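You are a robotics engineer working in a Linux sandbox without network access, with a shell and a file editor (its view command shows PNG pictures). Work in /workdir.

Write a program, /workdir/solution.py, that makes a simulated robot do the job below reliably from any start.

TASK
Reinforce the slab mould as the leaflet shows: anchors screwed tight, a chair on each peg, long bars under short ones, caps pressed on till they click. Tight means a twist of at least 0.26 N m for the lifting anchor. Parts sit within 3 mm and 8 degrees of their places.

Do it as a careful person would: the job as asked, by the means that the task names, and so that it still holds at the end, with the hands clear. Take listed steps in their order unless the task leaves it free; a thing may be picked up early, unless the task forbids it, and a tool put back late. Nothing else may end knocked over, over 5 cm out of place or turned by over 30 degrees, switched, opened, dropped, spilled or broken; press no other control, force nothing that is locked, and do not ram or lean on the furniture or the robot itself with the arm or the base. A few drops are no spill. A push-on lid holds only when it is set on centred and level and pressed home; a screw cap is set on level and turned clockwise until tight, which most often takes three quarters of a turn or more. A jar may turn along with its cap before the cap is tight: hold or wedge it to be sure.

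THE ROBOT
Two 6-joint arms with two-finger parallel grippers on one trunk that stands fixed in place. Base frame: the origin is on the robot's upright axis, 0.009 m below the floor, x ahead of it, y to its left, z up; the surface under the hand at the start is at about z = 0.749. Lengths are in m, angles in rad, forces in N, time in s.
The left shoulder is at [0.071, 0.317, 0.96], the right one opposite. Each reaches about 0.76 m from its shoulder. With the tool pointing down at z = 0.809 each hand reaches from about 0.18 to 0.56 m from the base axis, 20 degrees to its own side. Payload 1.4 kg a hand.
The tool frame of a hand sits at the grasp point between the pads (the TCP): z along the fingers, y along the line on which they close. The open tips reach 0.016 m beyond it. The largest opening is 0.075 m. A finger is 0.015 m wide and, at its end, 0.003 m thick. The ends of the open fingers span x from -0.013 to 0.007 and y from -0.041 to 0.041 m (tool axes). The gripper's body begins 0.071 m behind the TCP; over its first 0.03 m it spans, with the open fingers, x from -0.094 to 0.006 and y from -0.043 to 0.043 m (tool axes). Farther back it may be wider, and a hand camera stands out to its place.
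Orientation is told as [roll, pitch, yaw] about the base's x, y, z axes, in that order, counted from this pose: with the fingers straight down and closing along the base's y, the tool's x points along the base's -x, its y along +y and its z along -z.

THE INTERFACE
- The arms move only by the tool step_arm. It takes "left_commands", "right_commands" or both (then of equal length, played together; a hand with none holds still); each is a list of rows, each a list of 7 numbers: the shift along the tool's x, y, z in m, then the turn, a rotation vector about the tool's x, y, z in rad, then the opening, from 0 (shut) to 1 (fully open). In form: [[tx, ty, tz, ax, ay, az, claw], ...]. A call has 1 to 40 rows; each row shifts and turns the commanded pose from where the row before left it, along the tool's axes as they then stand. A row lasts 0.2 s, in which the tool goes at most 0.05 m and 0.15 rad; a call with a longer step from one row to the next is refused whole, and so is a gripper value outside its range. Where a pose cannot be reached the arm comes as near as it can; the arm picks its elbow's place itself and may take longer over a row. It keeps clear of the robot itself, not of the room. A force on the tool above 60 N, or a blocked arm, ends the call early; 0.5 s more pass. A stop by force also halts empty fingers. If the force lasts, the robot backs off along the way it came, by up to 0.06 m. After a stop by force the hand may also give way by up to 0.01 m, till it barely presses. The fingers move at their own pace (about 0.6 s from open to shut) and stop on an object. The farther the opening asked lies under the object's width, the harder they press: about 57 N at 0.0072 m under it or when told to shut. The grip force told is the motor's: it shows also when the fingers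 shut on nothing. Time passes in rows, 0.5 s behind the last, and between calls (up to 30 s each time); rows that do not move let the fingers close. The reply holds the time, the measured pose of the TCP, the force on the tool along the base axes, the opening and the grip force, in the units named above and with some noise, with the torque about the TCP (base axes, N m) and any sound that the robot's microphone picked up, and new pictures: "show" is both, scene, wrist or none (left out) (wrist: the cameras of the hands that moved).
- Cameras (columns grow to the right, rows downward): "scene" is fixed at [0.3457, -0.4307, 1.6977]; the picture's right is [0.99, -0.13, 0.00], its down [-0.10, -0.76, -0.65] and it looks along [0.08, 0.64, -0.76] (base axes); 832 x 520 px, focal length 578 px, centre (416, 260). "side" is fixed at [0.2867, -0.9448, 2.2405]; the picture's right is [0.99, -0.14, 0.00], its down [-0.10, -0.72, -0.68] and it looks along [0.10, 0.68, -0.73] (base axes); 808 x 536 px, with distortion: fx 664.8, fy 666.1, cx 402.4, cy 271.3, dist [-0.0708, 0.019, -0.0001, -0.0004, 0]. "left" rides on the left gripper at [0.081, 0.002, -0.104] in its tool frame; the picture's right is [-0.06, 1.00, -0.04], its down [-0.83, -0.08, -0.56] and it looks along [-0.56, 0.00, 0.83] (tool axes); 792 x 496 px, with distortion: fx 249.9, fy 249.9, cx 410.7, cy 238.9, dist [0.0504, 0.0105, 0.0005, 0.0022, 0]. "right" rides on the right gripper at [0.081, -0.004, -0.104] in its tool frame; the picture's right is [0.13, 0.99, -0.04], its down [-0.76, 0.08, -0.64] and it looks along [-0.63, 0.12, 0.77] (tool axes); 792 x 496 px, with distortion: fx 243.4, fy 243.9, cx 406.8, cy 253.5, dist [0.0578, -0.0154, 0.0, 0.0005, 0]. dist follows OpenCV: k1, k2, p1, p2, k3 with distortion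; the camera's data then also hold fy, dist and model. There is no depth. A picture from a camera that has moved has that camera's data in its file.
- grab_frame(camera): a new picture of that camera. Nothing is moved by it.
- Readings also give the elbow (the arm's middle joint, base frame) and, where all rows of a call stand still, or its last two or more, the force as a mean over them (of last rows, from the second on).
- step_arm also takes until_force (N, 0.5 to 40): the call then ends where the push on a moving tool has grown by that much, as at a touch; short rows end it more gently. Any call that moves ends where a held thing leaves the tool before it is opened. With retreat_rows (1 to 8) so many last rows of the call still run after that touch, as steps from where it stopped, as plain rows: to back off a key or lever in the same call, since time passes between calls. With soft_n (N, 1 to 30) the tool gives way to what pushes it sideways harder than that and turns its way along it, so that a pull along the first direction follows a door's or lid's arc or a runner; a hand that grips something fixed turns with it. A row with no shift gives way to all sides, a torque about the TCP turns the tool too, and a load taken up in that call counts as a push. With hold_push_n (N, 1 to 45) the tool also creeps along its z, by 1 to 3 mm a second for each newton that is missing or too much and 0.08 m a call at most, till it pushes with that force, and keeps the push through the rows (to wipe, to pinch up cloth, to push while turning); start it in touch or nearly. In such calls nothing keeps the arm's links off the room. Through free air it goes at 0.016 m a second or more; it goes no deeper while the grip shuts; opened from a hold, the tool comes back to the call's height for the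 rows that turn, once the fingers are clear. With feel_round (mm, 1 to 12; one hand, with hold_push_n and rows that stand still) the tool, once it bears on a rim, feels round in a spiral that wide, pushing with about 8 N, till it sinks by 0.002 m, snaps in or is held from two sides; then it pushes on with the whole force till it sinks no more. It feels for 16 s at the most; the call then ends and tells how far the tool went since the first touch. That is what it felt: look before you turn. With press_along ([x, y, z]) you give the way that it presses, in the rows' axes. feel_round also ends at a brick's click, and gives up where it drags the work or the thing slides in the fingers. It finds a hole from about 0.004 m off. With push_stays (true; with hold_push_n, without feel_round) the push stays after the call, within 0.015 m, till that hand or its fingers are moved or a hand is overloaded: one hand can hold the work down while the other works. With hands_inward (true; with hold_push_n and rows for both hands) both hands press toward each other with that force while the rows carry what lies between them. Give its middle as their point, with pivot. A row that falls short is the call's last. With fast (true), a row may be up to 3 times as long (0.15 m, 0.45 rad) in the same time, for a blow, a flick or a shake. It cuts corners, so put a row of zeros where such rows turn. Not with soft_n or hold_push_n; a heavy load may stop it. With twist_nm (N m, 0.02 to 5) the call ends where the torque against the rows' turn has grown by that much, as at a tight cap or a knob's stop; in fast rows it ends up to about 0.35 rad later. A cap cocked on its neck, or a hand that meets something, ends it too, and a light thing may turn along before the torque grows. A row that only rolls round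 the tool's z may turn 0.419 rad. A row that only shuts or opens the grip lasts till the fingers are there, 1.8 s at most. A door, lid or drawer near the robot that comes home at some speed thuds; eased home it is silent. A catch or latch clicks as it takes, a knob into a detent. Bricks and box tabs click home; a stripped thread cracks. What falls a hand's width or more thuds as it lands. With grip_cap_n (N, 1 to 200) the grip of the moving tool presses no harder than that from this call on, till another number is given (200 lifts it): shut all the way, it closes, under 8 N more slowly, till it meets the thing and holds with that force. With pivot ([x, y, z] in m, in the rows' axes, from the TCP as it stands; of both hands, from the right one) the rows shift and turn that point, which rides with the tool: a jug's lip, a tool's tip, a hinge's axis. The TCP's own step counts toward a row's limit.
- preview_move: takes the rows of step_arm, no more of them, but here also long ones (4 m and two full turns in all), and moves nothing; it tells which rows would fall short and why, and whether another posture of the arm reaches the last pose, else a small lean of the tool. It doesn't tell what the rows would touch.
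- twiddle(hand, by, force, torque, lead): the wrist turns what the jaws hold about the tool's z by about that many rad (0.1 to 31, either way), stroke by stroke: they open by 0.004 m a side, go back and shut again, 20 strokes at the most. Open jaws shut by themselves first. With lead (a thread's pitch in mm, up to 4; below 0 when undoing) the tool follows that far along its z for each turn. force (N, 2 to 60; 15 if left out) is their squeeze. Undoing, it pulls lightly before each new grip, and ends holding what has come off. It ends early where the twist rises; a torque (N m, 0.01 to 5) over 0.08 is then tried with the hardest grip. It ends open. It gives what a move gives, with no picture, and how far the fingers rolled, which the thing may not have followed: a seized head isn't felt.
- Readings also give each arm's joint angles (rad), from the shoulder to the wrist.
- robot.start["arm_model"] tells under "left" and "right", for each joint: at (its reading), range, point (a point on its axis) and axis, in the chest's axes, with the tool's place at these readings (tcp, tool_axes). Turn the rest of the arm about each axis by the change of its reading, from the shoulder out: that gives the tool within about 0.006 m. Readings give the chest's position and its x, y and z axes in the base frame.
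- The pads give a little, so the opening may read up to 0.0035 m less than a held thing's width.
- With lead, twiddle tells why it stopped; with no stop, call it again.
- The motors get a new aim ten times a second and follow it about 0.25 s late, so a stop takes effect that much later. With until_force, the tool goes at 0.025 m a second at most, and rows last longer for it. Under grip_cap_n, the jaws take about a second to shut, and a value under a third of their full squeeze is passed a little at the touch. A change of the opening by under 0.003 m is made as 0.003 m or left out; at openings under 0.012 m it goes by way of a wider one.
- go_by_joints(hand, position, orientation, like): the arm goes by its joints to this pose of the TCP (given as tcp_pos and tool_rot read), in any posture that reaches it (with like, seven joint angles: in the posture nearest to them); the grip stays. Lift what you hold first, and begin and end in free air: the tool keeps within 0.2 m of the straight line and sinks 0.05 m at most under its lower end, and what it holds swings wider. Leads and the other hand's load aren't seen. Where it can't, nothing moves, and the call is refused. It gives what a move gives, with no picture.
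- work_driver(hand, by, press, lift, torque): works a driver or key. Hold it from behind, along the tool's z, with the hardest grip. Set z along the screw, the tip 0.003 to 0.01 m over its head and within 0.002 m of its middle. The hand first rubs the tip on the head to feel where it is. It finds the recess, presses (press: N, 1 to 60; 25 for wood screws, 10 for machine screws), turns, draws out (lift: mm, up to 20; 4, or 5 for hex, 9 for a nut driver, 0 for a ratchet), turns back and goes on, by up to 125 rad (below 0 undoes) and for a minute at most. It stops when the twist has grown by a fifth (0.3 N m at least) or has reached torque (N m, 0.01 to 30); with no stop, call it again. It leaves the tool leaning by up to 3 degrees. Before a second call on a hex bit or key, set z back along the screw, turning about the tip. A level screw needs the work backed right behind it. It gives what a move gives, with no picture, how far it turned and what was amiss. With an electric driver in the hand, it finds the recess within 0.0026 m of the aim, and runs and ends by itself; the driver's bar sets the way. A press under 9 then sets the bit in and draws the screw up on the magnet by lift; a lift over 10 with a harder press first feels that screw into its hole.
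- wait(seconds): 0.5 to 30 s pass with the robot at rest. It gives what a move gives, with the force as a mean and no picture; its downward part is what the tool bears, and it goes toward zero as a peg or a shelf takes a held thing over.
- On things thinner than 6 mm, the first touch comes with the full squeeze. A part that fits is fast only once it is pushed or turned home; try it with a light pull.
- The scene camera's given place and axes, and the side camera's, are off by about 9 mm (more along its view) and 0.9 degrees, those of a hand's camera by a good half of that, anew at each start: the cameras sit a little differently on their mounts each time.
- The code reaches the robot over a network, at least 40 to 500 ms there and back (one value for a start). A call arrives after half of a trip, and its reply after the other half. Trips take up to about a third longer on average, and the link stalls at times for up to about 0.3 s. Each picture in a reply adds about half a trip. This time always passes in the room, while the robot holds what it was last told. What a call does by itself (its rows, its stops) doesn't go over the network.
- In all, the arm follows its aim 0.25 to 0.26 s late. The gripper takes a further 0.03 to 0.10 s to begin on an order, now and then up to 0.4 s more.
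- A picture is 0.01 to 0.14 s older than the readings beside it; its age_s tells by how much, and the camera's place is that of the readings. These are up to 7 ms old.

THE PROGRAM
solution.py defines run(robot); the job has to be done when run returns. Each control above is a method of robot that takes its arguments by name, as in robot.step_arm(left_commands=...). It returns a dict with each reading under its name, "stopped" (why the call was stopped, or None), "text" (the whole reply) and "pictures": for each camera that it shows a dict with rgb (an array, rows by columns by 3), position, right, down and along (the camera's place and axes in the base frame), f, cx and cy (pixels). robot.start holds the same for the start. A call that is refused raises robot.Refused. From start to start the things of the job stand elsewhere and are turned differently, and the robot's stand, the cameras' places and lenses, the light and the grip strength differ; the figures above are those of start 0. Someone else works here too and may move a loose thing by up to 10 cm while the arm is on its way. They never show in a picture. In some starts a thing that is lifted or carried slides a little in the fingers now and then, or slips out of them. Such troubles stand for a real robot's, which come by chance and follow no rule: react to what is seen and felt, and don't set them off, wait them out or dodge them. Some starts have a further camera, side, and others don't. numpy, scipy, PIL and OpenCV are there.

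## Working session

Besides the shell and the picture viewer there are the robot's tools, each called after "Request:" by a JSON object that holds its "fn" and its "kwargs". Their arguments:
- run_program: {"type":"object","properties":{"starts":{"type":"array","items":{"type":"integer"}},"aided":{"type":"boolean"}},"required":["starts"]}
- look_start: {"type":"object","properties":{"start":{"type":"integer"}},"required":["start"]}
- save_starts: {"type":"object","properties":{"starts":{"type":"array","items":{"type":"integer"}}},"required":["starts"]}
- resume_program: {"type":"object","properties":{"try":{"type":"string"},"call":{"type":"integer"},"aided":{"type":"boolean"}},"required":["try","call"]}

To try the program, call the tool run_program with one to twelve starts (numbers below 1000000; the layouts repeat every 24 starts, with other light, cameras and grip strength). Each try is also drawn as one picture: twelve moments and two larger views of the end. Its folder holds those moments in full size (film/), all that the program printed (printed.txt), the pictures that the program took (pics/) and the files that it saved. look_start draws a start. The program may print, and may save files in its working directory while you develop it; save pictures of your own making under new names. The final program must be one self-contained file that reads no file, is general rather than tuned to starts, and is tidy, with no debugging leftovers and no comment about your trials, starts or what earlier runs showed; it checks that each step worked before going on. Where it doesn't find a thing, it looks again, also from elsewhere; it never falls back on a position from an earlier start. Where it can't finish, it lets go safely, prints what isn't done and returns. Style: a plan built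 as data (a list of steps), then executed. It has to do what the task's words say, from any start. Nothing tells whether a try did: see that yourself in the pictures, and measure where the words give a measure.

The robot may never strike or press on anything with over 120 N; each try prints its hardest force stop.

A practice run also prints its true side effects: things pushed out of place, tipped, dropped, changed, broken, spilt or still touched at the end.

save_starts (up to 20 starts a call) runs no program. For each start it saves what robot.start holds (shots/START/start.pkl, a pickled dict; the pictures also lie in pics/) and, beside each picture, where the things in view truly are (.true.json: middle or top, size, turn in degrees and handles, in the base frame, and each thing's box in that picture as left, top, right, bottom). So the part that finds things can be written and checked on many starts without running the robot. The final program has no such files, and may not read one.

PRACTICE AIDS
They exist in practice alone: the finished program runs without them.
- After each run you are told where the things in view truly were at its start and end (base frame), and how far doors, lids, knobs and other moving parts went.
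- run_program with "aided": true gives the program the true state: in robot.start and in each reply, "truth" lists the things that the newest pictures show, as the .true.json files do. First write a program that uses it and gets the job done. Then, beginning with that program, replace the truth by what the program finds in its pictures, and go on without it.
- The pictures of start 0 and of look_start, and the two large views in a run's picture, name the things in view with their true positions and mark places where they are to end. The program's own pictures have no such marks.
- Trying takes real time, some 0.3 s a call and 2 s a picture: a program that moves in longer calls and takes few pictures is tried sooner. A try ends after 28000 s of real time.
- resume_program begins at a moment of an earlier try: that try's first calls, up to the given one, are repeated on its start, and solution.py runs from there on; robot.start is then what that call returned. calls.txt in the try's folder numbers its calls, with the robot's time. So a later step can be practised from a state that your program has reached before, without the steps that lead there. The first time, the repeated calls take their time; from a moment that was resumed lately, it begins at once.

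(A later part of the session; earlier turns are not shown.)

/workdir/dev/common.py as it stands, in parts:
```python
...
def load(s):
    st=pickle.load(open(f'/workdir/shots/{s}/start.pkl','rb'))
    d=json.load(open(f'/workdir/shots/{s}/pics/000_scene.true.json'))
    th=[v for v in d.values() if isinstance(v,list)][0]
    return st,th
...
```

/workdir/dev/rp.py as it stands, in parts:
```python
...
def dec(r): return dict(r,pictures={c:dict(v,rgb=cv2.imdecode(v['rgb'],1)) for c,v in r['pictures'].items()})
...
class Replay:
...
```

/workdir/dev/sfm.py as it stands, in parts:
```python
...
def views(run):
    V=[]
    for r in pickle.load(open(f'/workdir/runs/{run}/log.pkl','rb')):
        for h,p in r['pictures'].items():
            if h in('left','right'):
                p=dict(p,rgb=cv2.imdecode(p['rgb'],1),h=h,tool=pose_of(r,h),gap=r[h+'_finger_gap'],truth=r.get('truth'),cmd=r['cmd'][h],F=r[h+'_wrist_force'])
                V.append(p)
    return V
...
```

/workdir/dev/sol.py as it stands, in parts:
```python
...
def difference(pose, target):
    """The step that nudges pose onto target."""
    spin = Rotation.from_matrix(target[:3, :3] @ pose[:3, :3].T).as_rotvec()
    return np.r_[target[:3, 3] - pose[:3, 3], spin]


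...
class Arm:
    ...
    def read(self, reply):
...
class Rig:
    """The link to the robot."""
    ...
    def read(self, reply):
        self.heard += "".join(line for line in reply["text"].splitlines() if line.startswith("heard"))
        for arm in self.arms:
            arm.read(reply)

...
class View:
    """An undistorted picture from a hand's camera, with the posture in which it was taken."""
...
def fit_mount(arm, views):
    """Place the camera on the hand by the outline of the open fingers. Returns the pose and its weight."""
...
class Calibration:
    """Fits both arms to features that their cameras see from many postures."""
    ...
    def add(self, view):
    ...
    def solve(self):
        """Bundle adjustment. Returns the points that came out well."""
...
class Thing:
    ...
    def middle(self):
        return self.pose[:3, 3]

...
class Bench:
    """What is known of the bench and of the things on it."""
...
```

Request:
{"fn": "run_program", "kwargs": {"starts": [241,242,243,245,246,247,248,249,250,251,252], "aided": true}}

```text
start 241: the program ran to its end; ended at 348 s after 136 calls; force stops 0; side effects: none; picture: runs/024_start241/film.png
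truly, at the start (base frame, m): bar chair middle [0.564, -0.234, 0.768], turned -26.0 degrees; bar chair middle [0.49, -0.319, 0.768], turned 179.0 degrees; bar chair middle [0.381, -0.345, 0.768], turned 178.0 degrees; bar chair middle [0.52, -0.429, 0.768], turned -68.0 degrees; bar chair middle [0.401, -0.402, 0.768], turned -138.0 degrees; bar chair middle [0.62, -0.08, 0.768], turned 137.0 degrees; short ribbed bar middle [0.459, 0.409, 0.765], turned -96.0 degrees; short ribbed bar middle [0.455, 0.368, 0.765], turned -96.0 degrees; short ribbed bar middle [0.45, 0.325, 0.765], turned -96.0 degrees; long ribbed bar middle [0.445, 0.286, 0.765], turned -96.0 degrees; long ribbed bar middle [0.441, 0.245, 0.765], turned -96.0 degrees; chair cap middle [0.445, -0.223, 0.752], turned -174.0 degrees; chair cap middle [0.662, -0.272, 0.752], turned 58.0 degrees; chair cap middle [0.43, -0.503, 0.752], turned 166.0 degrees; chair cap middle [0.207, -0.079, 0.752], turned 12.0 degrees; chair cap middle [0.228, -0.335, 0.752], turned 152.0 degrees
truly, at the end (base frame, m): bar chair middle [0.564, -0.234, 0.768], turned -26.0 degrees; bar chair middle [0.49, -0.319, 0.768], turned 179.0 degrees; bar chair middle [0.381, -0.345, 0.768], turned 178.0 degrees; bar chair middle [0.52, -0.429, 0.768], turned -68.0 degrees; bar chair middle [0.401, -0.402, 0.768], turned -138.0 degrees; bar chair middle [0.62, -0.08, 0.768], turned 137.0 degrees; short ribbed bar middle [0.459, 0.409, 0.765], turned -96.0 degrees; short ribbed bar middle [0.455, 0.368, 0.765], turned -96.0 degrees; short ribbed bar middle [0.45, 0.325, 0.765], turned -96.0 degrees; long ribbed bar middle [0.445, 0.286, 0.765], turned -96.0 degrees; long ribbed bar middle [0.441, 0.245, 0.765], turned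 -96.0 degrees; chair cap middle [0.445, -0.223, 0.752], turned -174.0 degrees; chair cap middle [0.662, -0.272, 0.752], turned 58.0 degrees; chair cap middle [0.43, -0.503, 0.752], turned 166.0 degrees; chair cap middle [0.207, -0.079, 0.752], turned 12.0 degrees; chair cap middle [0.228, -0.335, 0.752], turned 152.0 degrees
[0.42  0.001 0.758] 1.04 0.6

start 242: the program ran to its end; ended at 319 s after 134 calls; force stops 0; side effects: none; picture: runs/024_start242/film.png
truly, at the start (base frame, m): bar chair middle [0.633, 0.108, 0.772], turned 163.0 degrees; bar chair middle [0.318, -0.2, 0.772], turned -141.0 degrees; bar chair middle [0.513, -0.246, 0.772], turned 169.0 degrees; bar chair middle [0.699, -0.168, 0.772], turned 131.0 degrees; bar chair middle [0.448, -0.379, 0.772], turned -96.0 degrees; bar chair middle [0.429, -0.26, 0.772], turned -116.0 degrees; short ribbed bar middle [0.415, 0.489, 0.754], turned -93.0 degrees; short ribbed bar middle [0.424, 0.416, 0.769], turned -85.0 degrees; short ribbed bar middle [0.428, 0.379, 0.769], turned -85.0 degrees; long ribbed bar middle [0.424, 0.34, 0.769], turned -84.0 degrees; long ribbed bar middle [0.405, 0.25, 0.754], turned -84.0 degrees; chair cap middle [0.676, -0.286, 0.757], turned 71.0 degrees; chair cap middle [0.341, -0.305, 0.757], turned -48.0 degrees; chair cap middle [0.743, -0.36, 0.757], turned -123.0 degrees; chair cap middle [0.672, -0.113, 0.757], turned -155.0 degrees; chair cap middle [0.425, -0.202, 0.757], turned 16.0 degrees
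truly, at the end (base frame, m): bar chair middle [0.633, 0.108, 0.772], turned 163.0 degrees; bar chair middle [0.318, -0.2, 0.772], turned -141.0 degrees; bar chair middle [0.513, -0.246, 0.772], turned 169.0 degrees; bar chair middle [0.699, -0.168, 0.772], turned 131.0 degrees; bar chair middle [0.448, -0.379, 0.772], turned -96.0 degrees; bar chair middle [0.429, -0.26, 0.772], turned -116.0 degrees; short ribbed bar middle [0.415, 0.489, 0.754], turned -93.0 degrees; short ribbed bar middle [0.424, 0.416, 0.769], turned -85.0 degrees; short ribbed bar middle [0.428, 0.379, 0.769], turned -85.0 degrees; long ribbed bar middle [0.424, 0.34, 0.769], turned -84.0 degrees; long ribbed bar middle [0.405, 0.25, 0.754], turned -84.0 degrees; chair cap middle [0.676, -0.286, 0.757], turned 71.0 degrees; chair cap middle [0.341, -0.305, 0.757], turned -48.0 degrees; chair cap middle [0.743, -0.36, 0.757], turned -123.0 degrees; chair cap middle [0.672, -0.113, 0.757], turned -155.0 degrees; chair cap middle [0.425, -0.202, 0.757], turned 16.0 degrees
[0.464 0.053 0.759] 0.945 0.58

start 243: the program ran to its end; ended at 284 s after 131 calls; force stops 0; side effects: none; picture: runs/024_start243/film.png
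truly, at the start (base frame, m): bar chair middle [0.559, -0.113, 0.756], turned 174.0 degrees; bar chair middle [0.328, -0.169, 0.756], turned 172.0 degrees; bar chair middle [0.61, -0.311, 0.756], turned 93.0 degrees; bar chair middle [0.501, -0.272, 0.756], turned -20.0 degrees; bar chair middle [0.612, -0.2, 0.756], turned 104.0 degrees; bar chair middle [0.205, 0.02, 0.756], turned 132.0 degrees; short ribbed bar middle [0.494, 0.509, 0.754], turned -103.0 degrees; short ribbed bar middle [0.485, 0.468, 0.754], turned -103.0 degrees; short ribbed bar middle [0.476, 0.426, 0.754], turned -103.0 degrees; long ribbed bar middle [0.467, 0.387, 0.753], turned -103.0 degrees; long ribbed bar middle [0.458, 0.346, 0.753], turned -103.0 degrees; chair cap middle [0.36, -0.232, 0.74], turned 82.0 degrees; chair cap middle [0.407, -0.179, 0.74], turned -43.0 degrees; chair cap middle [0.326, -0.278, 0.74], turned 89.0 degrees; chair cap middle [0.226, -0.097, 0.74], turned 119.0 degrees; chair cap middle [0.471, -0.179, 0.74], turned -116.0 degrees
truly, at the end (base frame, m): bar chair middle [0.559, -0.113, 0.756], turned 174.0 degrees; bar chair middle [0.328, -0.169, 0.756], turned 172.0 degrees; bar chair middle [0.61, -0.311, 0.756], turned 93.0 degrees; bar chair middle [0.501, -0.272, 0.756], turned -20.0 degrees; bar chair middle [0.612, -0.2, 0.756], turned 104.0 degrees; bar chair middle [0.205, 0.02, 0.756], turned 132.0 degrees; short ribbed bar middle [0.494, 0.509, 0.754], turned -103.0 degrees; short ribbed bar middle [0.485, 0.468, 0.754], turned -103.0 degrees; short ribbed bar middle [0.476, 0.426, 0.754], turned -103.0 degrees; long ribbed bar middle [0.467, 0.387, 0.753], turned -103.0 degrees; long ribbed bar middle [0.458, 0.346, 0.753], turned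 -103.0 degrees; chair cap middle [0.36, -0.232, 0.74], turned 82.0 degrees; chair cap middle [0.407, -0.179, 0.74], turned -43.0 degrees; chair cap middle [0.326, -0.278, 0.74], turned 89.0 degrees; chair cap middle [0.226, -0.097, 0.74], turned 119.0 degrees; chair cap middle [0.471, -0.179, 0.74], turned -116.0 degrees
[0.393 0.114 0.75 ] 1.051 0.59

start 245: the program ran to its end; ended at 315 s after 135 calls; force stops 0; side effects: none; picture: runs/024_start245/film.png
truly, at the start (base frame, m): bar chair middle [0.581, 0.042, 0.762], turned 20.0 degrees; bar chair middle [0.628, -0.013, 0.762], turned 41.0 degrees; bar chair middle [0.45, -0.507, 0.762], turned 90.0 degrees; bar chair middle [0.249, -0.306, 0.762], turned 108.0 degrees; bar chair middle [0.605, -0.281, 0.762], turned 0.0 degrees; bar chair middle [0.274, -0.382, 0.762], turned 56.0 degrees; short ribbed bar middle [0.368, 0.406, 0.759], turned -85.0 degrees; short ribbed bar middle [0.371, 0.364, 0.759], turned -85.0 degrees; short ribbed bar middle [0.375, 0.323, 0.759], turned -85.0 degrees; long ribbed bar middle [0.378, 0.282, 0.759], turned -85.0 degrees; long ribbed bar middle [0.381, 0.24, 0.759], turned -85.0 degrees; chair cap middle [0.662, -0.41, 0.746], turned -95.0 degrees; chair cap middle [0.414, -0.231, 0.746], turned 122.0 degrees; chair cap middle [0.394, -0.37, 0.746], turned -102.0 degrees; chair cap middle [0.619, -0.161, 0.746], turned 163.0 degrees; chair cap middle [0.438, -0.333, 0.746], turned 77.0 degrees
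truly, at the end (base frame, m): bar chair middle [0.581, 0.042, 0.762], turned 20.0 degrees; bar chair middle [0.628, -0.013, 0.762], turned 41.0 degrees; bar chair middle [0.45, -0.507, 0.762], turned 90.0 degrees; bar chair middle [0.249, -0.306, 0.762], turned 108.0 degrees; bar chair middle [0.605, -0.281, 0.762], turned 0.0 degrees; bar chair middle [0.274, -0.382, 0.762], turned 56.0 degrees; short ribbed bar middle [0.368, 0.406, 0.759], turned -85.0 degrees; short ribbed bar middle [0.371, 0.364, 0.759], turned -85.0 degrees; short ribbed bar middle [0.375, 0.323, 0.759], turned -85.0 degrees; long ribbed bar middle [0.378, 0.282, 0.759], turned -85.0 degrees; long ribbed bar middle [0.381, 0.24, 0.759], turned -85.0 degrees; chair cap middle [0.662, -0.41, 0.746], turned -95.0 degrees; chair cap middle [0.414, -0.231, 0.746], turned 122.0 degrees; chair cap middle [0.394, -0.37, 0.746], turned -102.0 degrees; chair cap middle [0.619, -0.161, 0.746], turned 163.0 degrees; chair cap middle [0.438, -0.333, 0.746], turned 77.0 degrees
[ 0.39  -0.011  0.755] 1.042 0.58

start 246: the program ran to its end; ended at 335 s after 135 calls; force stops 0; side effects: none; picture: runs/024_start246/film.png
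truly, at the start (base frame, m): bar chair middle [0.359, -0.312, 0.757], turned 60.0 degrees; bar chair middle [0.615, -0.14, 0.757], turned 66.0 degrees; bar chair middle [0.425, -0.363, 0.757], turned 71.0 degrees; bar chair middle [0.692, -0.142, 0.757], turned -22.0 degrees; bar chair middle [0.38, -0.205, 0.757], turned 130.0 degrees; bar chair middle [0.542, -0.258, 0.757], turned 10.0 degrees; short ribbed bar middle [0.484, 0.566, 0.754], turned -95.0 degrees; short ribbed bar middle [0.481, 0.528, 0.754], turned -95.0 degrees; short ribbed bar middle [0.478, 0.489, 0.754], turned -95.0 degrees; long ribbed bar middle [0.474, 0.45, 0.754], turned -95.0 degrees; long ribbed bar middle [0.471, 0.41, 0.754], turned -95.0 degrees; chair cap middle [0.495, -0.09, 0.742], turned 93.0 degrees; chair cap middle [0.311, -0.034, 0.742], turned 176.0 degrees; chair cap middle [0.434, -0.115, 0.742], turned 11.0 degrees; chair cap middle [0.364, -0.077, 0.742], turned -125.0 degrees; chair cap middle [0.272, 0.272, 0.742], turned 133.0 degrees
truly, at the end (base frame, m): bar chair middle [0.359, -0.312, 0.757], turned 60.0 degrees; bar chair middle [0.615, -0.14, 0.757], turned 66.0 degrees; bar chair middle [0.425, -0.363, 0.757], turned 71.0 degrees; bar chair middle [0.692, -0.142, 0.757], turned -22.0 degrees; bar chair middle [0.38, -0.205, 0.757], turned 130.0 degrees; bar chair middle [0.542, -0.258, 0.757], turned 10.0 degrees; short ribbed bar middle [0.484, 0.566, 0.754], turned -95.0 degrees; short ribbed bar middle [0.481, 0.528, 0.754], turned -95.0 degrees; short ribbed bar middle [0.478, 0.489, 0.754], turned -95.0 degrees; long ribbed bar middle [0.474, 0.45, 0.754], turned -95.0 degrees; long ribbed bar middle [0.471, 0.41, 0.754], turned -95.0 degrees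; chair cap middle [0.495, -0.09, 0.742], turned 93.0 degrees; chair cap middle [0.311, -0.034, 0.742], turned 176.0 degrees; chair cap middle [0.434, -0.115, 0.742], turned 11.0 degrees; chair cap middle [0.364, -0.077, 0.742], turned -125.0 degrees; chair cap middle [0.272, 0.272, 0.742], turned 133.0 degrees
[0.449 0.17  0.747] 0.973 0.52

start 247: the program ran to its end; ended at 297 s after 132 calls; force stops 0; side effects: none; picture: runs/024_start247/film.png
truly, at the start (base frame, m): bar chair middle [0.632, 0.206, 0.767], turned 58.0 degrees; bar chair middle [0.631, -0.019, 0.767], turned -98.0 degrees; bar chair middle [0.274, 0.339, 0.767], turned 23.0 degrees; bar chair middle [0.443, -0.128, 0.767], turned -8.0 degrees; bar chair middle [0.629, 0.121, 0.767], turned 113.0 degrees; bar chair middle [0.263, 0.061, 0.767], turned -8.0 degrees; short ribbed bar middle [0.384, 0.78, 0.765], turned -84.0 degrees; short ribbed bar middle [0.389, 0.741, 0.765], turned -84.0 degrees; short ribbed bar middle [0.393, 0.7, 0.765], turned -84.0 degrees; long ribbed bar middle [0.397, 0.662, 0.765], turned -84.0 degrees; long ribbed bar middle [0.402, 0.623, 0.765], turned -84.0 degrees; chair cap middle [0.562, 0.179, 0.752], turned -97.0 degrees; chair cap middle [0.45, 0.058, 0.752], turned 165.0 degrees; chair cap middle [0.326, 0.009, 0.752], turned 112.0 degrees; chair cap middle [0.383, 0.123, 0.752], turned 28.0 degrees; chair cap middle [0.287, 0.148, 0.752], turned -179.0 degrees
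truly, at the end (base frame, m): bar chair middle [0.632, 0.206, 0.767], turned 58.0 degrees; bar chair middle [0.631, -0.019, 0.767], turned -98.0 degrees; bar chair middle [0.274, 0.339, 0.767], turned 23.0 degrees; bar chair middle [0.443, -0.128, 0.767], turned -8.0 degrees; bar chair middle [0.629, 0.121, 0.767], turned 113.0 degrees; bar chair middle [0.263, 0.061, 0.767], turned -8.0 degrees; short ribbed bar middle [0.384, 0.78, 0.765], turned -84.0 degrees; short ribbed bar middle [0.389, 0.741, 0.765], turned -84.0 degrees; short ribbed bar middle [0.393, 0.7, 0.765], turned -84.0 degrees; long ribbed bar middle [0.397, 0.662, 0.765], turned -84.0 degrees; long ribbed bar middle [0.402, 0.623, 0.765], turned -84.0 degrees; chair cap middle [0.562, 0.179, 0.752], turned -97.0 degrees; chair cap middle [0.45, 0.058, 0.752], turned 165.0 degrees; chair cap middle [0.326, 0.009, 0.752], turned 112.0 degrees; chair cap middle [0.383, 0.123, 0.752], turned 28.0 degrees; chair cap middle [0.287, 0.148, 0.752], turned -179.0 degrees
[0.423 0.374 0.759] 0.995 0.52

start 248: the program ran to its end; ended at 364 s after 134 calls; force stops 0; side effects: none; picture: runs/024_start248/film.png
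truly, at the start (base frame, m): bar chair middle [0.292, -0.242, 0.765], turned 39.0 degrees; bar chair middle [0.734, -0.204, 0.765], turned 112.0 degrees; bar chair middle [0.615, -0.355, 0.765], turned 47.0 degrees; bar chair middle [0.473, -0.284, 0.765], turned 167.0 degrees; bar chair middle [0.392, -0.407, 0.765], turned 61.0 degrees; bar chair middle [0.369, -0.324, 0.765], turned -167.0 degrees; short ribbed bar middle [0.457, 0.409, 0.762], turned -92.0 degrees; short ribbed bar middle [0.456, 0.371, 0.762], turned -92.0 degrees; short ribbed bar middle [0.455, 0.33, 0.762], turned -92.0 degrees; long ribbed bar middle [0.453, 0.288, 0.762], turned -92.0 degrees; long ribbed bar middle [0.452, 0.248, 0.762], turned -92.0 degrees; chair cap middle [0.49, -0.414, 0.749], turned 79.0 degrees; chair cap middle [0.641, -0.193, 0.749], turned -136.0 degrees; chair cap middle [0.709, -0.442, 0.749], turned 80.0 degrees; chair cap middle [0.391, -0.232, 0.749], turned 148.0 degrees; chair cap middle [0.478, -0.476, 0.749], turned 99.0 degrees
truly, at the end (base frame, m): bar chair middle [0.292, -0.242, 0.765], turned 39.0 degrees; bar chair middle [0.734, -0.204, 0.765], turned 112.0 degrees; bar chair middle [0.615, -0.355, 0.765], turned 47.0 degrees; bar chair middle [0.473, -0.284, 0.765], turned 167.0 degrees; bar chair middle [0.392, -0.407, 0.765], turned 61.0 degrees; bar chair middle [0.369, -0.324, 0.765], turned -167.0 degrees; short ribbed bar middle [0.457, 0.409, 0.762], turned -92.0 degrees; short ribbed bar middle [0.456, 0.371, 0.762], turned -92.0 degrees; short ribbed bar middle [0.455, 0.33, 0.762], turned -92.0 degrees; long ribbed bar middle [0.453, 0.288, 0.762], turned -92.0 degrees; long ribbed bar middle [0.452, 0.248, 0.762], turned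 -92.0 degrees; chair cap middle [0.49, -0.414, 0.749], turned 79.0 degrees; chair cap middle [0.641, -0.193, 0.749], turned -136.0 degrees; chair cap middle [0.709, -0.442, 0.749], turned 80.0 degrees; chair cap middle [0.391, -0.232, 0.749], turned 148.0 degrees; chair cap middle [0.478, -0.476, 0.749], turned 99.0 degrees
[0.434 0.007 0.761] 1.017 0.57

start 249: the program ran to its end; ended at 317 s after 131 calls; force stops 0; side effects: none; picture: runs/024_start249/film.png
truly, at the start (base frame, m): bar chair middle [0.563, -0.29, 0.769], turned 69.0 degrees; bar chair middle [0.564, -0.373, 0.769], turned 158.0 degrees; bar chair middle [0.337, -0.567, 0.769], turned -120.0 degrees; bar chair middle [0.271, -0.472, 0.769], turned -10.0 degrees; bar chair middle [0.534, -0.503, 0.769], turned -47.0 degrees; bar chair middle [0.44, -0.579, 0.769], turned -115.0 degrees; short ribbed bar middle [0.405, 0.151, 0.766], turned -92.0 degrees; short ribbed bar middle [0.403, 0.112, 0.766], turned -92.0 degrees; short ribbed bar middle [0.402, 0.071, 0.766], turned -92.0 degrees; long ribbed bar middle [0.4, 0.03, 0.766], turned -92.0 degrees; long ribbed bar middle [0.399, -0.011, 0.766], turned -92.0 degrees; chair cap middle [0.311, -0.619, 0.753], turned 157.0 degrees; chair cap middle [0.655, -0.571, 0.753], turned -173.0 degrees; chair cap middle [0.56, -0.585, 0.753], turned -10.0 degrees; chair cap middle [0.498, -0.637, 0.753], turned 114.0 degrees; chair cap middle [0.227, -0.609, 0.753], turned -136.0 degrees
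truly, at the end (base frame, m): bar chair middle [0.563, -0.29, 0.769], turned 69.0 degrees; bar chair middle [0.564, -0.373, 0.769], turned 158.0 degrees; bar chair middle [0.337, -0.567, 0.769], turned -120.0 degrees; bar chair middle [0.271, -0.472, 0.769], turned -10.0 degrees; bar chair middle [0.534, -0.503, 0.769], turned -47.0 degrees; bar chair middle [0.44, -0.579, 0.769], turned -115.0 degrees; short ribbed bar middle [0.405, 0.151, 0.766], turned -92.0 degrees; short ribbed bar middle [0.403, 0.112, 0.766], turned -92.0 degrees; short ribbed bar middle [0.402, 0.071, 0.766], turned -92.0 degrees; long ribbed bar middle [0.4, 0.03, 0.766], turned -92.0 degrees; long ribbed bar middle [0.399, -0.011, 0.766], turned -92.0 degrees; chair cap middle [0.311, -0.619, 0.753], turned 157.0 degrees; chair cap middle [0.655, -0.571, 0.753], turned -173.0 degrees; chair cap middle [0.56, -0.585, 0.753], turned -10.0 degrees; chair cap middle [0.498, -0.637, 0.753], turned 114.0 degrees; chair cap middle [0.227, -0.609, 0.753], turned -136.0 degrees
[ 0.384 -0.265  0.76 ] 1.03 0.64

start 250: the program ran to its end; ended at 307 s after 132 calls; force stops 0; side effects: none; picture: runs/024_start250/film.png
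truly, at the start (base frame, m): bar chair middle [0.587, -0.092, 0.761], turned -123.0 degrees; bar chair middle [0.691, -0.235, 0.761], turned -152.0 degrees; bar chair middle [0.534, -0.18, 0.761], turned 110.0 degrees; bar chair middle [0.51, -0.402, 0.761], turned -21.0 degrees; bar chair middle [0.268, -0.155, 0.761], turned 79.0 degrees; bar chair middle [0.64, -0.372, 0.761], turned -77.0 degrees; short ribbed bar middle [0.402, 0.482, 0.758], turned -90.0 degrees; short ribbed bar middle [0.402, 0.443, 0.758], turned -90.0 degrees; short ribbed bar middle [0.402, 0.404, 0.758], turned -90.0 degrees; long ribbed bar middle [0.402, 0.364, 0.758], turned -90.0 degrees; long ribbed bar middle [0.402, 0.325, 0.758], turned -90.0 degrees; chair cap middle [0.211, -0.036, 0.746], turned -106.0 degrees; chair cap middle [0.565, -0.012, 0.746], turned -86.0 degrees; chair cap middle [0.21, -0.143, 0.746], turned 177.0 degrees; chair cap middle [0.404, -0.193, 0.746], turned -13.0 degrees; chair cap middle [0.34, -0.181, 0.746], turned -121.0 degrees
truly, at the end (base frame, m): bar chair middle [0.587, -0.092, 0.761], turned -123.0 degrees; bar chair middle [0.691, -0.235, 0.761], turned -152.0 degrees; bar chair middle [0.534, -0.18, 0.761], turned 110.0 degrees; bar chair middle [0.51, -0.402, 0.761], turned -21.0 degrees; bar chair middle [0.268, -0.155, 0.761], turned 79.0 degrees; bar chair middle [0.64, -0.372, 0.761], turned -77.0 degrees; short ribbed bar middle [0.402, 0.482, 0.758], turned -90.0 degrees; short ribbed bar middle [0.402, 0.443, 0.758], turned -90.0 degrees; short ribbed bar middle [0.402, 0.404, 0.758], turned -90.0 degrees; long ribbed bar middle [0.402, 0.364, 0.758], turned -90.0 degrees; long ribbed bar middle [0.402, 0.325, 0.758],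 turned -90.0 degrees; chair cap middle [0.211, -0.036, 0.746], turned -106.0 degrees; chair cap middle [0.565, -0.012, 0.746], turned -86.0 degrees; chair cap middle [0.21, -0.143, 0.746], turned 177.0 degrees; chair cap middle [0.404, -0.193, 0.746], turned -13.0 degrees; chair cap middle [0.34, -0.181, 0.746], turned -121.0 degrees
[0.401 0.072 0.75 ] 0.981 0.61

start 251: the program ran to its end; ended at 318 s after 132 calls; force stops 0; side effects: none; picture: runs/024_start251/film.png
truly, at the start (base frame, m): bar chair middle [0.549, -0.068, 0.769], turned -14.0 degrees; bar chair middle [0.406, -0.127, 0.769], turned -136.0 degrees; bar chair middle [0.416, -0.214, 0.769], turned 180.0 degrees; bar chair middle [0.255, -0.025, 0.769], turned 110.0 degrees; bar chair middle [0.613, 0.138, 0.769], turned -142.0 degrees; bar chair middle [0.313, -0.199, 0.769], turned -160.0 degrees; short ribbed bar middle [0.524, 0.587, 0.752], turned 94.0 degrees; short ribbed bar middle [0.459, 0.522, 0.767], turned -93.0 degrees; short ribbed bar middle [0.457, 0.482, 0.767], turned -93.0 degrees; long ribbed bar middle [0.459, 0.429, 0.767], turned -92.0 degrees; long ribbed bar middle [0.391, 0.352, 0.752], turned -92.0 degrees; chair cap middle [0.276, -0.11, 0.755], turned -163.0 degrees; chair cap middle [0.536, -0.29, 0.755], turned 1.0 degrees; chair cap middle [0.353, -0.078, 0.755], turned 15.0 degrees; chair cap middle [0.33, -0.342, 0.755], turned 167.0 degrees; chair cap middle [0.253, 0.054, 0.755], turned -92.0 degrees
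truly, at the end (base frame, m): bar chair middle [0.549, -0.068, 0.769], turned -14.0 degrees; bar chair middle [0.406, -0.127, 0.769], turned -136.0 degrees; bar chair middle [0.416, -0.214, 0.769], turned 180.0 degrees; bar chair middle [0.255, -0.025, 0.769], turned 110.0 degrees; bar chair middle [0.613, 0.138, 0.769], turned -142.0 degrees; bar chair middle [0.313, -0.199, 0.769], turned -160.0 degrees; short ribbed bar middle [0.524, 0.587, 0.752], turned 94.0 degrees; short ribbed bar middle [0.459, 0.522, 0.767], turned -93.0 degrees; short ribbed bar middle [0.457, 0.482, 0.767], turned -93.0 degrees; long ribbed bar middle [0.459, 0.429, 0.767], turned -92.0 degrees; long ribbed bar middle [0.391, 0.352, 0.752], turned -92.0 degrees; chair cap middle [0.276, -0.11, 0.755], turned -163.0 degrees; chair cap middle [0.536, -0.29, 0.755], turned 1.0 degrees; chair cap middle [0.353, -0.078, 0.755], turned 15.0 degrees; chair cap middle [0.33, -0.342, 0.755], turned 167.0 degrees; chair cap middle [0.253, 0.054, 0.755], turned -92.0 degrees
[0.436 0.162 0.763] 0.947 0.56

start 252: the program ran to its end; ended at 306 s after 130 calls; force stops 0; side effects: none; picture: runs/024_start252/film.png
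truly, at the start (base frame, m): bar chair middle [0.508, -0.261, 0.756], turned 13.0 degrees; bar chair middle [0.375, -0.276, 0.756], turned 144.0 degrees; bar chair middle [0.51, -0.145, 0.756], turned -105.0 degrees; bar chair middle [0.646, 0.064, 0.756], turned -130.0 degrees; bar chair middle [0.627, -0.081, 0.756], turned -149.0 degrees; bar chair middle [0.492, -0.358, 0.756], turned -59.0 degrees; short ribbed bar middle [0.485, 0.538, 0.753], turned -93.0 degrees; short ribbed bar middle [0.482, 0.497, 0.753], turned -93.0 degrees; short ribbed bar middle [0.48, 0.454, 0.753], turned -93.0 degrees; long ribbed bar middle [0.478, 0.412, 0.753], turned -93.0 degrees; long ribbed bar middle [0.475, 0.369, 0.753], turned -93.0 degrees; chair cap middle [0.41, -0.212, 0.739], turned -9.0 degrees; chair cap middle [0.361, -0.412, 0.739], turned 133.0 degrees; chair cap middle [0.453, -0.13, 0.739], turned 135.0 degrees; chair cap middle [0.254, -0.155, 0.739], turned 162.0 degrees; chair cap middle [0.366, -0.17, 0.739], turned -56.0 degrees
truly, at the end (base frame, m): bar chair middle [0.508, -0.261, 0.756], turned 13.0 degrees; bar chair middle [0.375, -0.276, 0.756], turned 144.0 degrees; bar chair middle [0.51, -0.145, 0.756], turned -105.0 degrees; bar chair middle [0.646, 0.064, 0.756], turned -130.0 degrees; bar chair middle [0.627, -0.081, 0.756], turned -149.0 degrees; bar chair middle [0.492, -0.358, 0.756], turned -59.0 degrees; short ribbed bar middle [0.485, 0.538, 0.753], turned -93.0 degrees; short ribbed bar middle [0.482, 0.497, 0.753], turned -93.0 degrees; short ribbed bar middle [0.48, 0.454, 0.753], turned -93.0 degrees; long ribbed bar middle [0.478, 0.412, 0.753], turned -93.0 degrees; long ribbed bar middle [0.475, 0.369, 0.753], turned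 -93.0 degrees; chair cap middle [0.41, -0.212, 0.739], turned -9.0 degrees; chair cap middle [0.361, -0.412, 0.739], turned 133.0 degrees; chair cap middle [0.453, -0.13, 0.739], turned 135.0 degrees; chair cap middle [0.254, -0.155, 0.739], turned 162.0 degrees; chair cap middle [0.366, -0.17, 0.739], turned -56.0 degrees
[0.462 0.123 0.744] 1.072 0.6
```

```bash
cd /workdir/dev; python3 - <<'EOF'
from rp import *
O=[o for f in glob.glob('../runs/024*/h.pkl') for o in pickle.load(open(f,'rb'))]
for f in (0,.8):
    E=np.array([e for g,e in O if g==f])*1e3; print(f,len(E)); print(np.sqrt((E[...,:2]**2).sum(-1).mean(0)).round(2)); print(np.sqrt((E[...,2]**2).mean(0)).round(2)); print(np.sqrt((E[...,3:]**2).sum(-1).mean(0)).round(1))
EOF
```

```text
0 44
[3.11 1.56 1.15 1.1  1.12 1.06 1.16 1.24 1.15 1.2  1.36]
[6.74 2.22 2.24 2.23 1.91 1.34 1.39 1.52 1.8  2.12 2.14]
[16.3  6.7  7.2  7.6  7.3  6.2  5.3  5.8  5.   5.   5.4]
0.8 44
[1.29 0.94 0.88 1.07 0.8  1.02 0.77 0.99 0.97 0.81 0.98]
[1.48 1.61 1.69 1.91 1.61 1.19 1.04 0.91 0.95 0.9  1.01]
[6.3 4.  4.7 5.2 4.5 4.3 4.  4.2 4.1 3.1 3.5]
```

```bash
cd /workdir/dev; cat > t1.py <<'EOF'
from rp import *
for run in sys.argv[1:]:
    t=time.time(); R=Replay(run); rig=Rig(R); cal=Calibration(rig.arms)
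    for n,k,r in R.it:
        if isinstance(r,str): continue
        r=dec(r); rig.read(r)
        for a in rig.arms:
            if a.name in r['pictures'] and len(cal.views)<34: cal.add(View(a,r['pictures'][a.name])); a.lens=cal.views[-1]
    for v in cal.views: v.features=[(a,None) for a,b in v.features]
    pickle.dump((rig,cal,R.start['truth']),open(f'../runs/{run}/raw.pkl','wb'))
EOF
export OMP_NUM_THREADS=1 OPENBLAS_NUM_THREADS=1; cd ../runs; R=$(ls -d 021* 024*); cd ../dev; time (echo $R | xargs -n1 -P2 python3 t1.py); df -h /workdir | tail -1
cat > t7.py <<'EOF'
from rp import *
for run in sys.argv[1:]:
    rig,cal,truth=pickle.load(open(f'../runs/{run}/raw.pkl','rb')); cal.solve(); P=cal.solve(); b=Bench(cal.views,P)
    z=P[np.abs(P[:,2]-b.height)<.005,2]; f=P[np.abs(P[:,2]-b.mould.middle[2])<.004,2]
    print(run,cal.stats[0],'res %.2f'%(cal.stats[1]*1e3),'slack',(np.std([v.slack for v in cal.views],0)*1e3).round(2),'size %.4f'%(b.size*310/max(max(t['size']) for t in truth)),'table %.1f floor %.1f'%((np.median(z)-b.height)*1e3,(np.median(f)-b.mould.middle[2])*1e3),'true %.1f'%((truth[0]['foot_top_z'][0]-b.height)*1e3),'mnt',np.round(np.r_[[difference(fit_mount(a,cal.views)[0],a.mount)[:3] for a in rig.arms]].ravel()*1e3,1),np.round(np.mean([a.offsets[1:3] for a in rig.arms],0)*1e3))
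    pickle.dump((rig,b,cal.views,truth),open(f'../runs/{run}/cal.pkl','wb'))
EOF
echo $R | xargs -n1 -P2 python3 t7.py
```

```text
/dev/vda        252G  3.1G   79G   4% /Traceback (most recent call last):
  File "/workdir/dev/t1.py", line 10, in <module>
    pickle.dump((rig,cal,R.start['truth']),open(f'../runs/{run}/raw.pkl','wb'))
    ~~~~~~~~~~~^^^^^^^^^^^^^^^^^^^^^^^^^^^^^^^^^^^^^^^^^^^^^^^^^^^^^^^^^^^^^^^^
TypeError: cannot pickle 'generator' object
Traceback (most recent call last):
  File "/workdir/dev/t1.py", line 10, in <module>
    pickle.dump((rig,cal,R.start['truth']),open(f'../runs/{run}/raw.pkl','wb'))
    ~~~~~~~~~~~^^^^^^^^^^^^^^^^^^^^^^^^^^^^^^^^^^^^^^^^^^^^^^^^^^^^^^^^^^^^^^^^
TypeError: cannot pickle 'generator' object
Traceback (most recent call last):
  File "/workdir/dev/t1.py", line 10, in <module>
    pickle.dump((rig,cal,R.start['truth']),open(f'../runs/{run}/raw.pkl','wb'))
    ~~~~~~~~~~~^^^^^^^^^^^^^^^^^^^^^^^^^^^^^^^^^^^^^^^^^^^^^^^^^^^^^^^^^^^^^^^^
TypeError: cannot pickle 'generator' object
Traceback (most recent call last):
  File "/workdir/dev/t1.py", line 10, in <module>
    pickle.dump((rig,cal,R.start['truth']),open(f'../runs/{run}/raw.pkl','wb'))
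    ~~~~~~~~~~~^^^^^^^^^^^^^^^^^^^^^^^^^^^^^^^^^^^^^^^^^^^^^^^^^^^^^^^^^^^^^^^^
TypeError: cannot pickle 'generator' object
Traceback (most recent call last):
  File "/workdir/dev/t1.py", line 10, in <module>
    pickle.dump((rig,cal,R.start['truth']),open(f'../runs/{run}/raw.pkl','wb'))
    ~~~~~~~~~~~^^^^^^^^^^^^^^^^^^^^^^^^^^^^^^^^^^^^^^^^^^^^^^^^^^^^^^^^^^^^^^^^
TypeError: cannot pickle 'generator' object
Traceback (most recent call last):
  File "/workdir/dev/t1.py", line 10, in <module>
    pickle.dump((rig,cal,R.start['truth']),open(f'../runs/{run}/raw.pkl','wb'))
    ~~~~~~~~~~~^^^^^^^^^^^^^^^^^^^^^^^^^^^^^^^^^^^^^^^^^^^^^^^^^^^^^^^^^^^^^^^^
TypeError: cannot pickle 'generator' object
Traceback (most recent call last):
  File "/workdir/dev/t1.py", line 10, in <module>
    pickle.dump((rig,cal,R.start['truth']),open(f'../runs/{run}/raw.pkl','wb'))
    ~~~~~~~~~~~^^^^^^^^^^^^^^^^^^^^^^^^^^^^^^^^^^^^^^^^^^^^^^^^^^^^^^^^^^^^^^^^
TypeError: cannot pickle 'generator' object
Traceback (most recent call last):
  File "/workdir/dev/t1.py", line 10, in <module>
    pickle.dump((rig,cal,R.start['truth']),open(f'../runs/{run}/raw.pkl','wb'))
    ~~~~~~~~~~~^^^^^^^^^^^^^^^^^^^^^^^^^^^^^^^^^^^^^^^^^^^^^^^^^^^^^^^^^^^^^^^^
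TypeError: cannot pickle 'generator' object
Traceback (most recent call last):
  File "/workdir/dev/t1.py", line 10, in <module>
    pickle.dump((rig,cal,R.start['truth']),open(f'../runs/{run}/raw.pkl','wb'))
    ~~~~~~~~~~~^^^^^^^^^^^^^^^^^^^^^^^^^^^^^^^^^^^^^^^^^^^^^^^^^^^^^^^^^^^^^^^^
TypeError: cannot pickle 'generator' object
Traceback (most recent call last):
  File "/workdir/dev/t1.py", line 10, in <module>
    pickle.dump((rig,cal,R.start['truth']),open(f'../runs/{run}/raw.pkl','wb'))
    ~~~~~~~~~~~^^^^^^^^^^^^^^^^^^^^^^^^^^^^^^^^^^^^^^^^^^^^^^^^^^^^^^^^^^^^^^^^
TypeError: cannot pickle 'generator' object
Traceback (most recent call last):
  File "/workdir/dev/t1.py", line 10, in <module>
    pickle.dump((rig,cal,R.start['truth']),open(f'../runs/{run}/raw.pkl','wb'))
    ~~~~~~~~~~~^^^^^^^^^^^^^^^^^^^^^^^^^^^^^^^^^^^^^^^^^^^^^^^^^^^^^^^^^^^^^^^^
TypeError: cannot pickle 'generator' object
Traceback (most recent call last):
  File "/workdir/dev/t1.py", line 10, in <module>
    pickle.dump((rig,cal,R.start['truth']),open(f'../runs/{run}/raw.pkl','wb'))
    ~~~~~~~~~~~^^^^^^^^^^^^^^^^^^^^^^^^^^^^^^^^^^^^^^^^^^^^^^^^^^^^^^^^^^^^^^^^
TypeError: cannot pickle 'generator' object
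Traceback (most recent call last):
  File "/workdir/dev/t1.py", line 10, in <module>
    pickle.dump((rig,cal,R.start['truth']),open(f'../runs/{run}/raw.pkl','wb'))
    ~~~~~~~~~~~^^^^^^^^^^^^^^^^^^^^^^^^^^^^^^^^^^^^^^^^^^^^^^^^^^^^^^^^^^^^^^^^
TypeError: cannot pickle 'generator' object

real	3m54.251s
user	6m34.487s
sys	0m41.697s
Traceback (most recent call last):
  File "/workdir/dev/t7.py", line 3, in <module>
    rig,cal,truth=pickle.load(open(f'../runs/{run}/raw.pkl','rb')); cal.solve(); P=cal.solve(); b=Bench(cal.views,P)
                  ~~~~~~~~~~~^^^^^^^^^^^^^^^^^^^^^^^^^^^^^^^^^^^^^
EOFError: Ran out of input
Traceback (most recent call last):
  File "/workdir/dev/t7.py", line 3, in <module>
    rig,cal,truth=pickle.load(open(f'../runs/{run}/raw.pkl','rb')); cal.solve(); P=cal.solve(); b=Bench(cal.views,P)
                  ~~~~~~~~~~~^^^^^^^^^^^^^^^^^^^^^^^^^^^^^^^^^^^^^
EOFError: Ran out of input
Traceback (most recent call last):
  File "/workdir/dev/t7.py", line 3, in <module>
    rig,cal,truth=pickle.load(open(f'../runs/{run}/raw.pkl','rb')); cal.solve(); P=cal.solve(); b=Bench(cal.views,P)
                  ~~~~~~~~~~~^^^^^^^^^^^^^^^^^^^^^^^^^^^^^^^^^^^^^
EOFError: Ran out of input
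Traceback (most recent call last):
  File "/workdir/dev/t7.py", line 3, in <module>
    rig,cal,truth=pickle.load(open(f'../runs/{run}/raw.pkl','rb')); cal.solve(); P=cal.solve(); b=Bench(cal.views,P)
                  ~~~~~~~~~~~^^^^^^^^^^^^^^^^^^^^^^^^^^^^^^^^^^^^^
EOFError: Ran out of input
Traceback (most recent call last):
  File "/workdir/dev/t7.py", line 3, in <module>
    rig,cal,truth=pickle.load(open(f'../runs/{run}/raw.pkl','rb')); cal.solve(); P=cal.solve(); b=Bench(cal.views,P)
                  ~~~~~~~~~~~^^^^^^^^^^^^^^^^^^^^^^^^^^^^^^^^^^^^^
EOFError: Ran out of input
Traceback (most recent call last):
  File "/workdir/dev/t7.py", line 3, in <module>
    rig,cal,truth=pickle.load(open(f'../runs/{run}/raw.pkl','rb')); cal.solve(); P=cal.solve(); b=Bench(cal.views,P)
                  ~~~~~~~~~~~^^^^^^^^^^^^^^^^^^^^^^^^^^^^^^^^^^^^^
EOFError: Ran out of input
Traceback (most recent call last):
  File "/workdir/dev/t7.py", line 3, in <module>
    rig,cal,truth=pickle.load(open(f'../runs/{run}/raw.pkl','rb')); cal.solve(); P=cal.solve(); b=Bench(cal.views,P)
                  ~~~~~~~~~~~^^^^^^^^^^^^^^^^^^^^^^^^^^^^^^^^^^^^^
EOFError: Ran out of input
Traceback (most recent call last):
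  File "/workdir/dev/t7.py", line 3, in <module>
    rig,cal,truth=pickle.load(open(f'../runs/{run}/raw.pkl','rb')); cal.solve(); P=cal.solve(); b=Bench(cal.views,P)
                  ~~~~~~~~~~~^^^^^^^^^^^^^^^^^^^^^^^^^^^^^^^^^^^^^
EOFError: Ran out of input
Traceback (most recent call last):
  File "/workdir/dev/t7.py", line 3, in <module>
    rig,cal,truth=pickle.load(open(f'../runs/{run}/raw.pkl','rb')); cal.solve(); P=cal.solve(); b=Bench(cal.views,P)
                  ~~~~~~~~~~~^^^^^^^^^^^^^^^^^^^^^^^^^^^^^^^^^^^^^
EOFError: Ran out of input
Traceback (most recent call last):
  File "/workdir/dev/t7.py", line 3, in <module>
    rig,cal,truth=pickle.load(open(f'../runs/{run}/raw.pkl','rb')); cal.solve(); P=cal.solve(); b=Bench(cal.views,P)
                  ~~~~~~~~~~~^^^^^^^^^^^^^^^^^^^^^^^^^^^^^^^^^^^^^
EOFError: Ran out of input
Traceback (most recent call last):
  File "/workdir/dev/t7.py", line 3, in <module>
    rig,cal,truth=pickle.load(open(f'../runs/{run}/raw.pkl','rb')); cal.solve(); P=cal.solve(); b=Bench(cal.views,P)
                  ~~~~~~~~~~~^^^^^^^^^^^^^^^^^^^^^^^^^^^^^^^^^^^^^
EOFError: Ran out of input
Traceback (most recent call last):
  File "/workdir/dev/t7.py", line 3, in <module>
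    rig,cal,truth=pickle.load(open(f'../runs/{run}/raw.pkl','rb')); cal.solve(); P=cal.solve(); b=Bench(cal.views,P)
                  ~~~~~~~~~~~^^^^^^^^^^^^^^^^^^^^^^^^^^^^^^^^^^^^^
EOFError: Ran out of input
Traceback (most recent call last):
  File "/workdir/dev/t7.py", line 3, in <module>
    rig,cal,truth=pickle.load(open(f'../runs/{run}/raw.pkl','rb')); cal.solve(); P=cal.solve(); b=Bench(cal.views,P)
                  ~~~~~~~~~~~^^^^^^^^^^^^^^^^^^^^^^^^^^^^^^^^^^^^^
EOFError: Ran out of input
```

```bash
cd /workdir/dev; sed -i 's/    pickle.dump((rig,cal/    rig.robot=None; pickle.dump((rig,cal/' t1.py
cat > par.sh <<'EOF'
#!/bin/bash
# par.sh script.py 'run globs'
export OMP_NUM_THREADS=1 OPENBLAS_NUM_THREADS=1; cd /workdir/runs; R=$(ls -d ${2:-021* 024* 025*} 2>/dev/null); cd ../dev; echo $R | xargs -n1 -P2 python3 $1 2>/tmp/err; tail -${3:-6} /tmp/err | cut -c1-200
EOF
chmod +x par.sh; ./par.sh t1.py; ./par.sh t7.py
```

```text
021_start240 1037 res 0.77 slack [0.57 0.47 0.65 1.89 2.66 1.83] size 1.0034 table -0.5 floor -0.6 true 5.5 mnt [ 0.1 -0.1 -0.7  0.3  0.5 -0.4] [ 26. -30.]
021_start244 1384 res 0.77 slack [0.55 0.31 0.49 1.83 2.97 1.05] size 1.0024 table -0.1 floor -0.6 true 9.1 mnt [ 0.5 -0.1 -0.2 -0.  -0.  -0.4] [ 28. -26.]
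024_start241 1318 res 0.81 slack [0.51 0.3  0.37 1.74 2.19 0.83] size 1.0045 table 0.2 floor -0.3 true 6.9 mnt [ 0.4 -0.4 -0.7  0.   1.  -0.6] [ 17. -14.]
024_start242 1220 res 0.75 slack [0.35 0.39 0.4  1.66 2.21 1.  ] size 1.0032 table -0.4 floor -0.5 true 10.5 mnt [ 0.1  0.2 -0.4  0.1 -0.2 -0.4] [ 24. -12.]
024_start243 731 res 0.92 slack [0.52 0.34 0.38 1.32 1.86 0.82] size 1.0054 table -0.1 floor -0.2 true 3.5 mnt [ 0.3 -0.4 -0.3  0.4  0.3 -0.5] [ 21. -26.]
024_start245 1372 res 0.72 slack [0.5  0.38 0.37 1.71 2.16 0.84] size 1.0062 table -0.4 floor -0.4 true 5.2 mnt [ 0.1  0.  -0.5 -0.2  0.2 -0.8] [ 20. -15.]
024_start246 899 res 0.79 slack [0.66 0.5  0.62 1.76 2.2  1.21] size 1.0017 table 0.0 floor -0.5 true 6.9 mnt [-0.  -0.5 -0.3 -0.2  0.2 -0.5] [ 25. -16.]
024_start247 1395 res 0.77 slack [0.58 0.5  0.35 1.93 1.99 1.02] size 1.0015 table -0.4 floor -0.5 true 6.3 mnt [ 0.5 -1.1 -1.   0.1  0.2 -0.1] [ 23. -16.]
024_start248 797 res 0.94 slack [1.39 0.69 0.5  1.48 3.13 1.76] size 1.0108 table 0.3 floor -0.6 true 2.0 mnt [ 0.1 -0.6  0.3  0.4  0.4 -0.4] [ 31. -43.]
024_start249 984 res 0.77 slack [0.5  0.38 0.36 1.77 2.   0.91] size 1.0047 table 0.1 floor -0.3 true 6.1 mnt [ 0.2  0.7 -0.3  0.3  0.5 -0.5] [ 19. -10.]
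024_start250 1061 res 0.78 slack [0.59 0.42 0.32 1.67 2.24 0.62] size 1.0007 table -0.3 floor -0.3 true 8.7 mnt [ 0.4 -0.4 -0.6  0.5 -1.1 -0.9] [ 26. -14.]
024_start251 1388 res 0.79 slack [0.53 0.43 0.4  1.84 2.2  1.28] size 1.0019 table -0.1 floor -0.3 true 4.8 mnt [ 0.3 -0.7 -0.7  0.5  0.2 -0.6] [ 18. -15.]
024_start252 1138 res 0.74 slack [0.43 0.37 0.36 1.7  2.15 0.97] size 1.0036 table -0.0 floor -0.5 true 9.4 mnt [ 0.2  0.1 -0.4  0.4  0.7 -0.4] [ 25. -14.]
```

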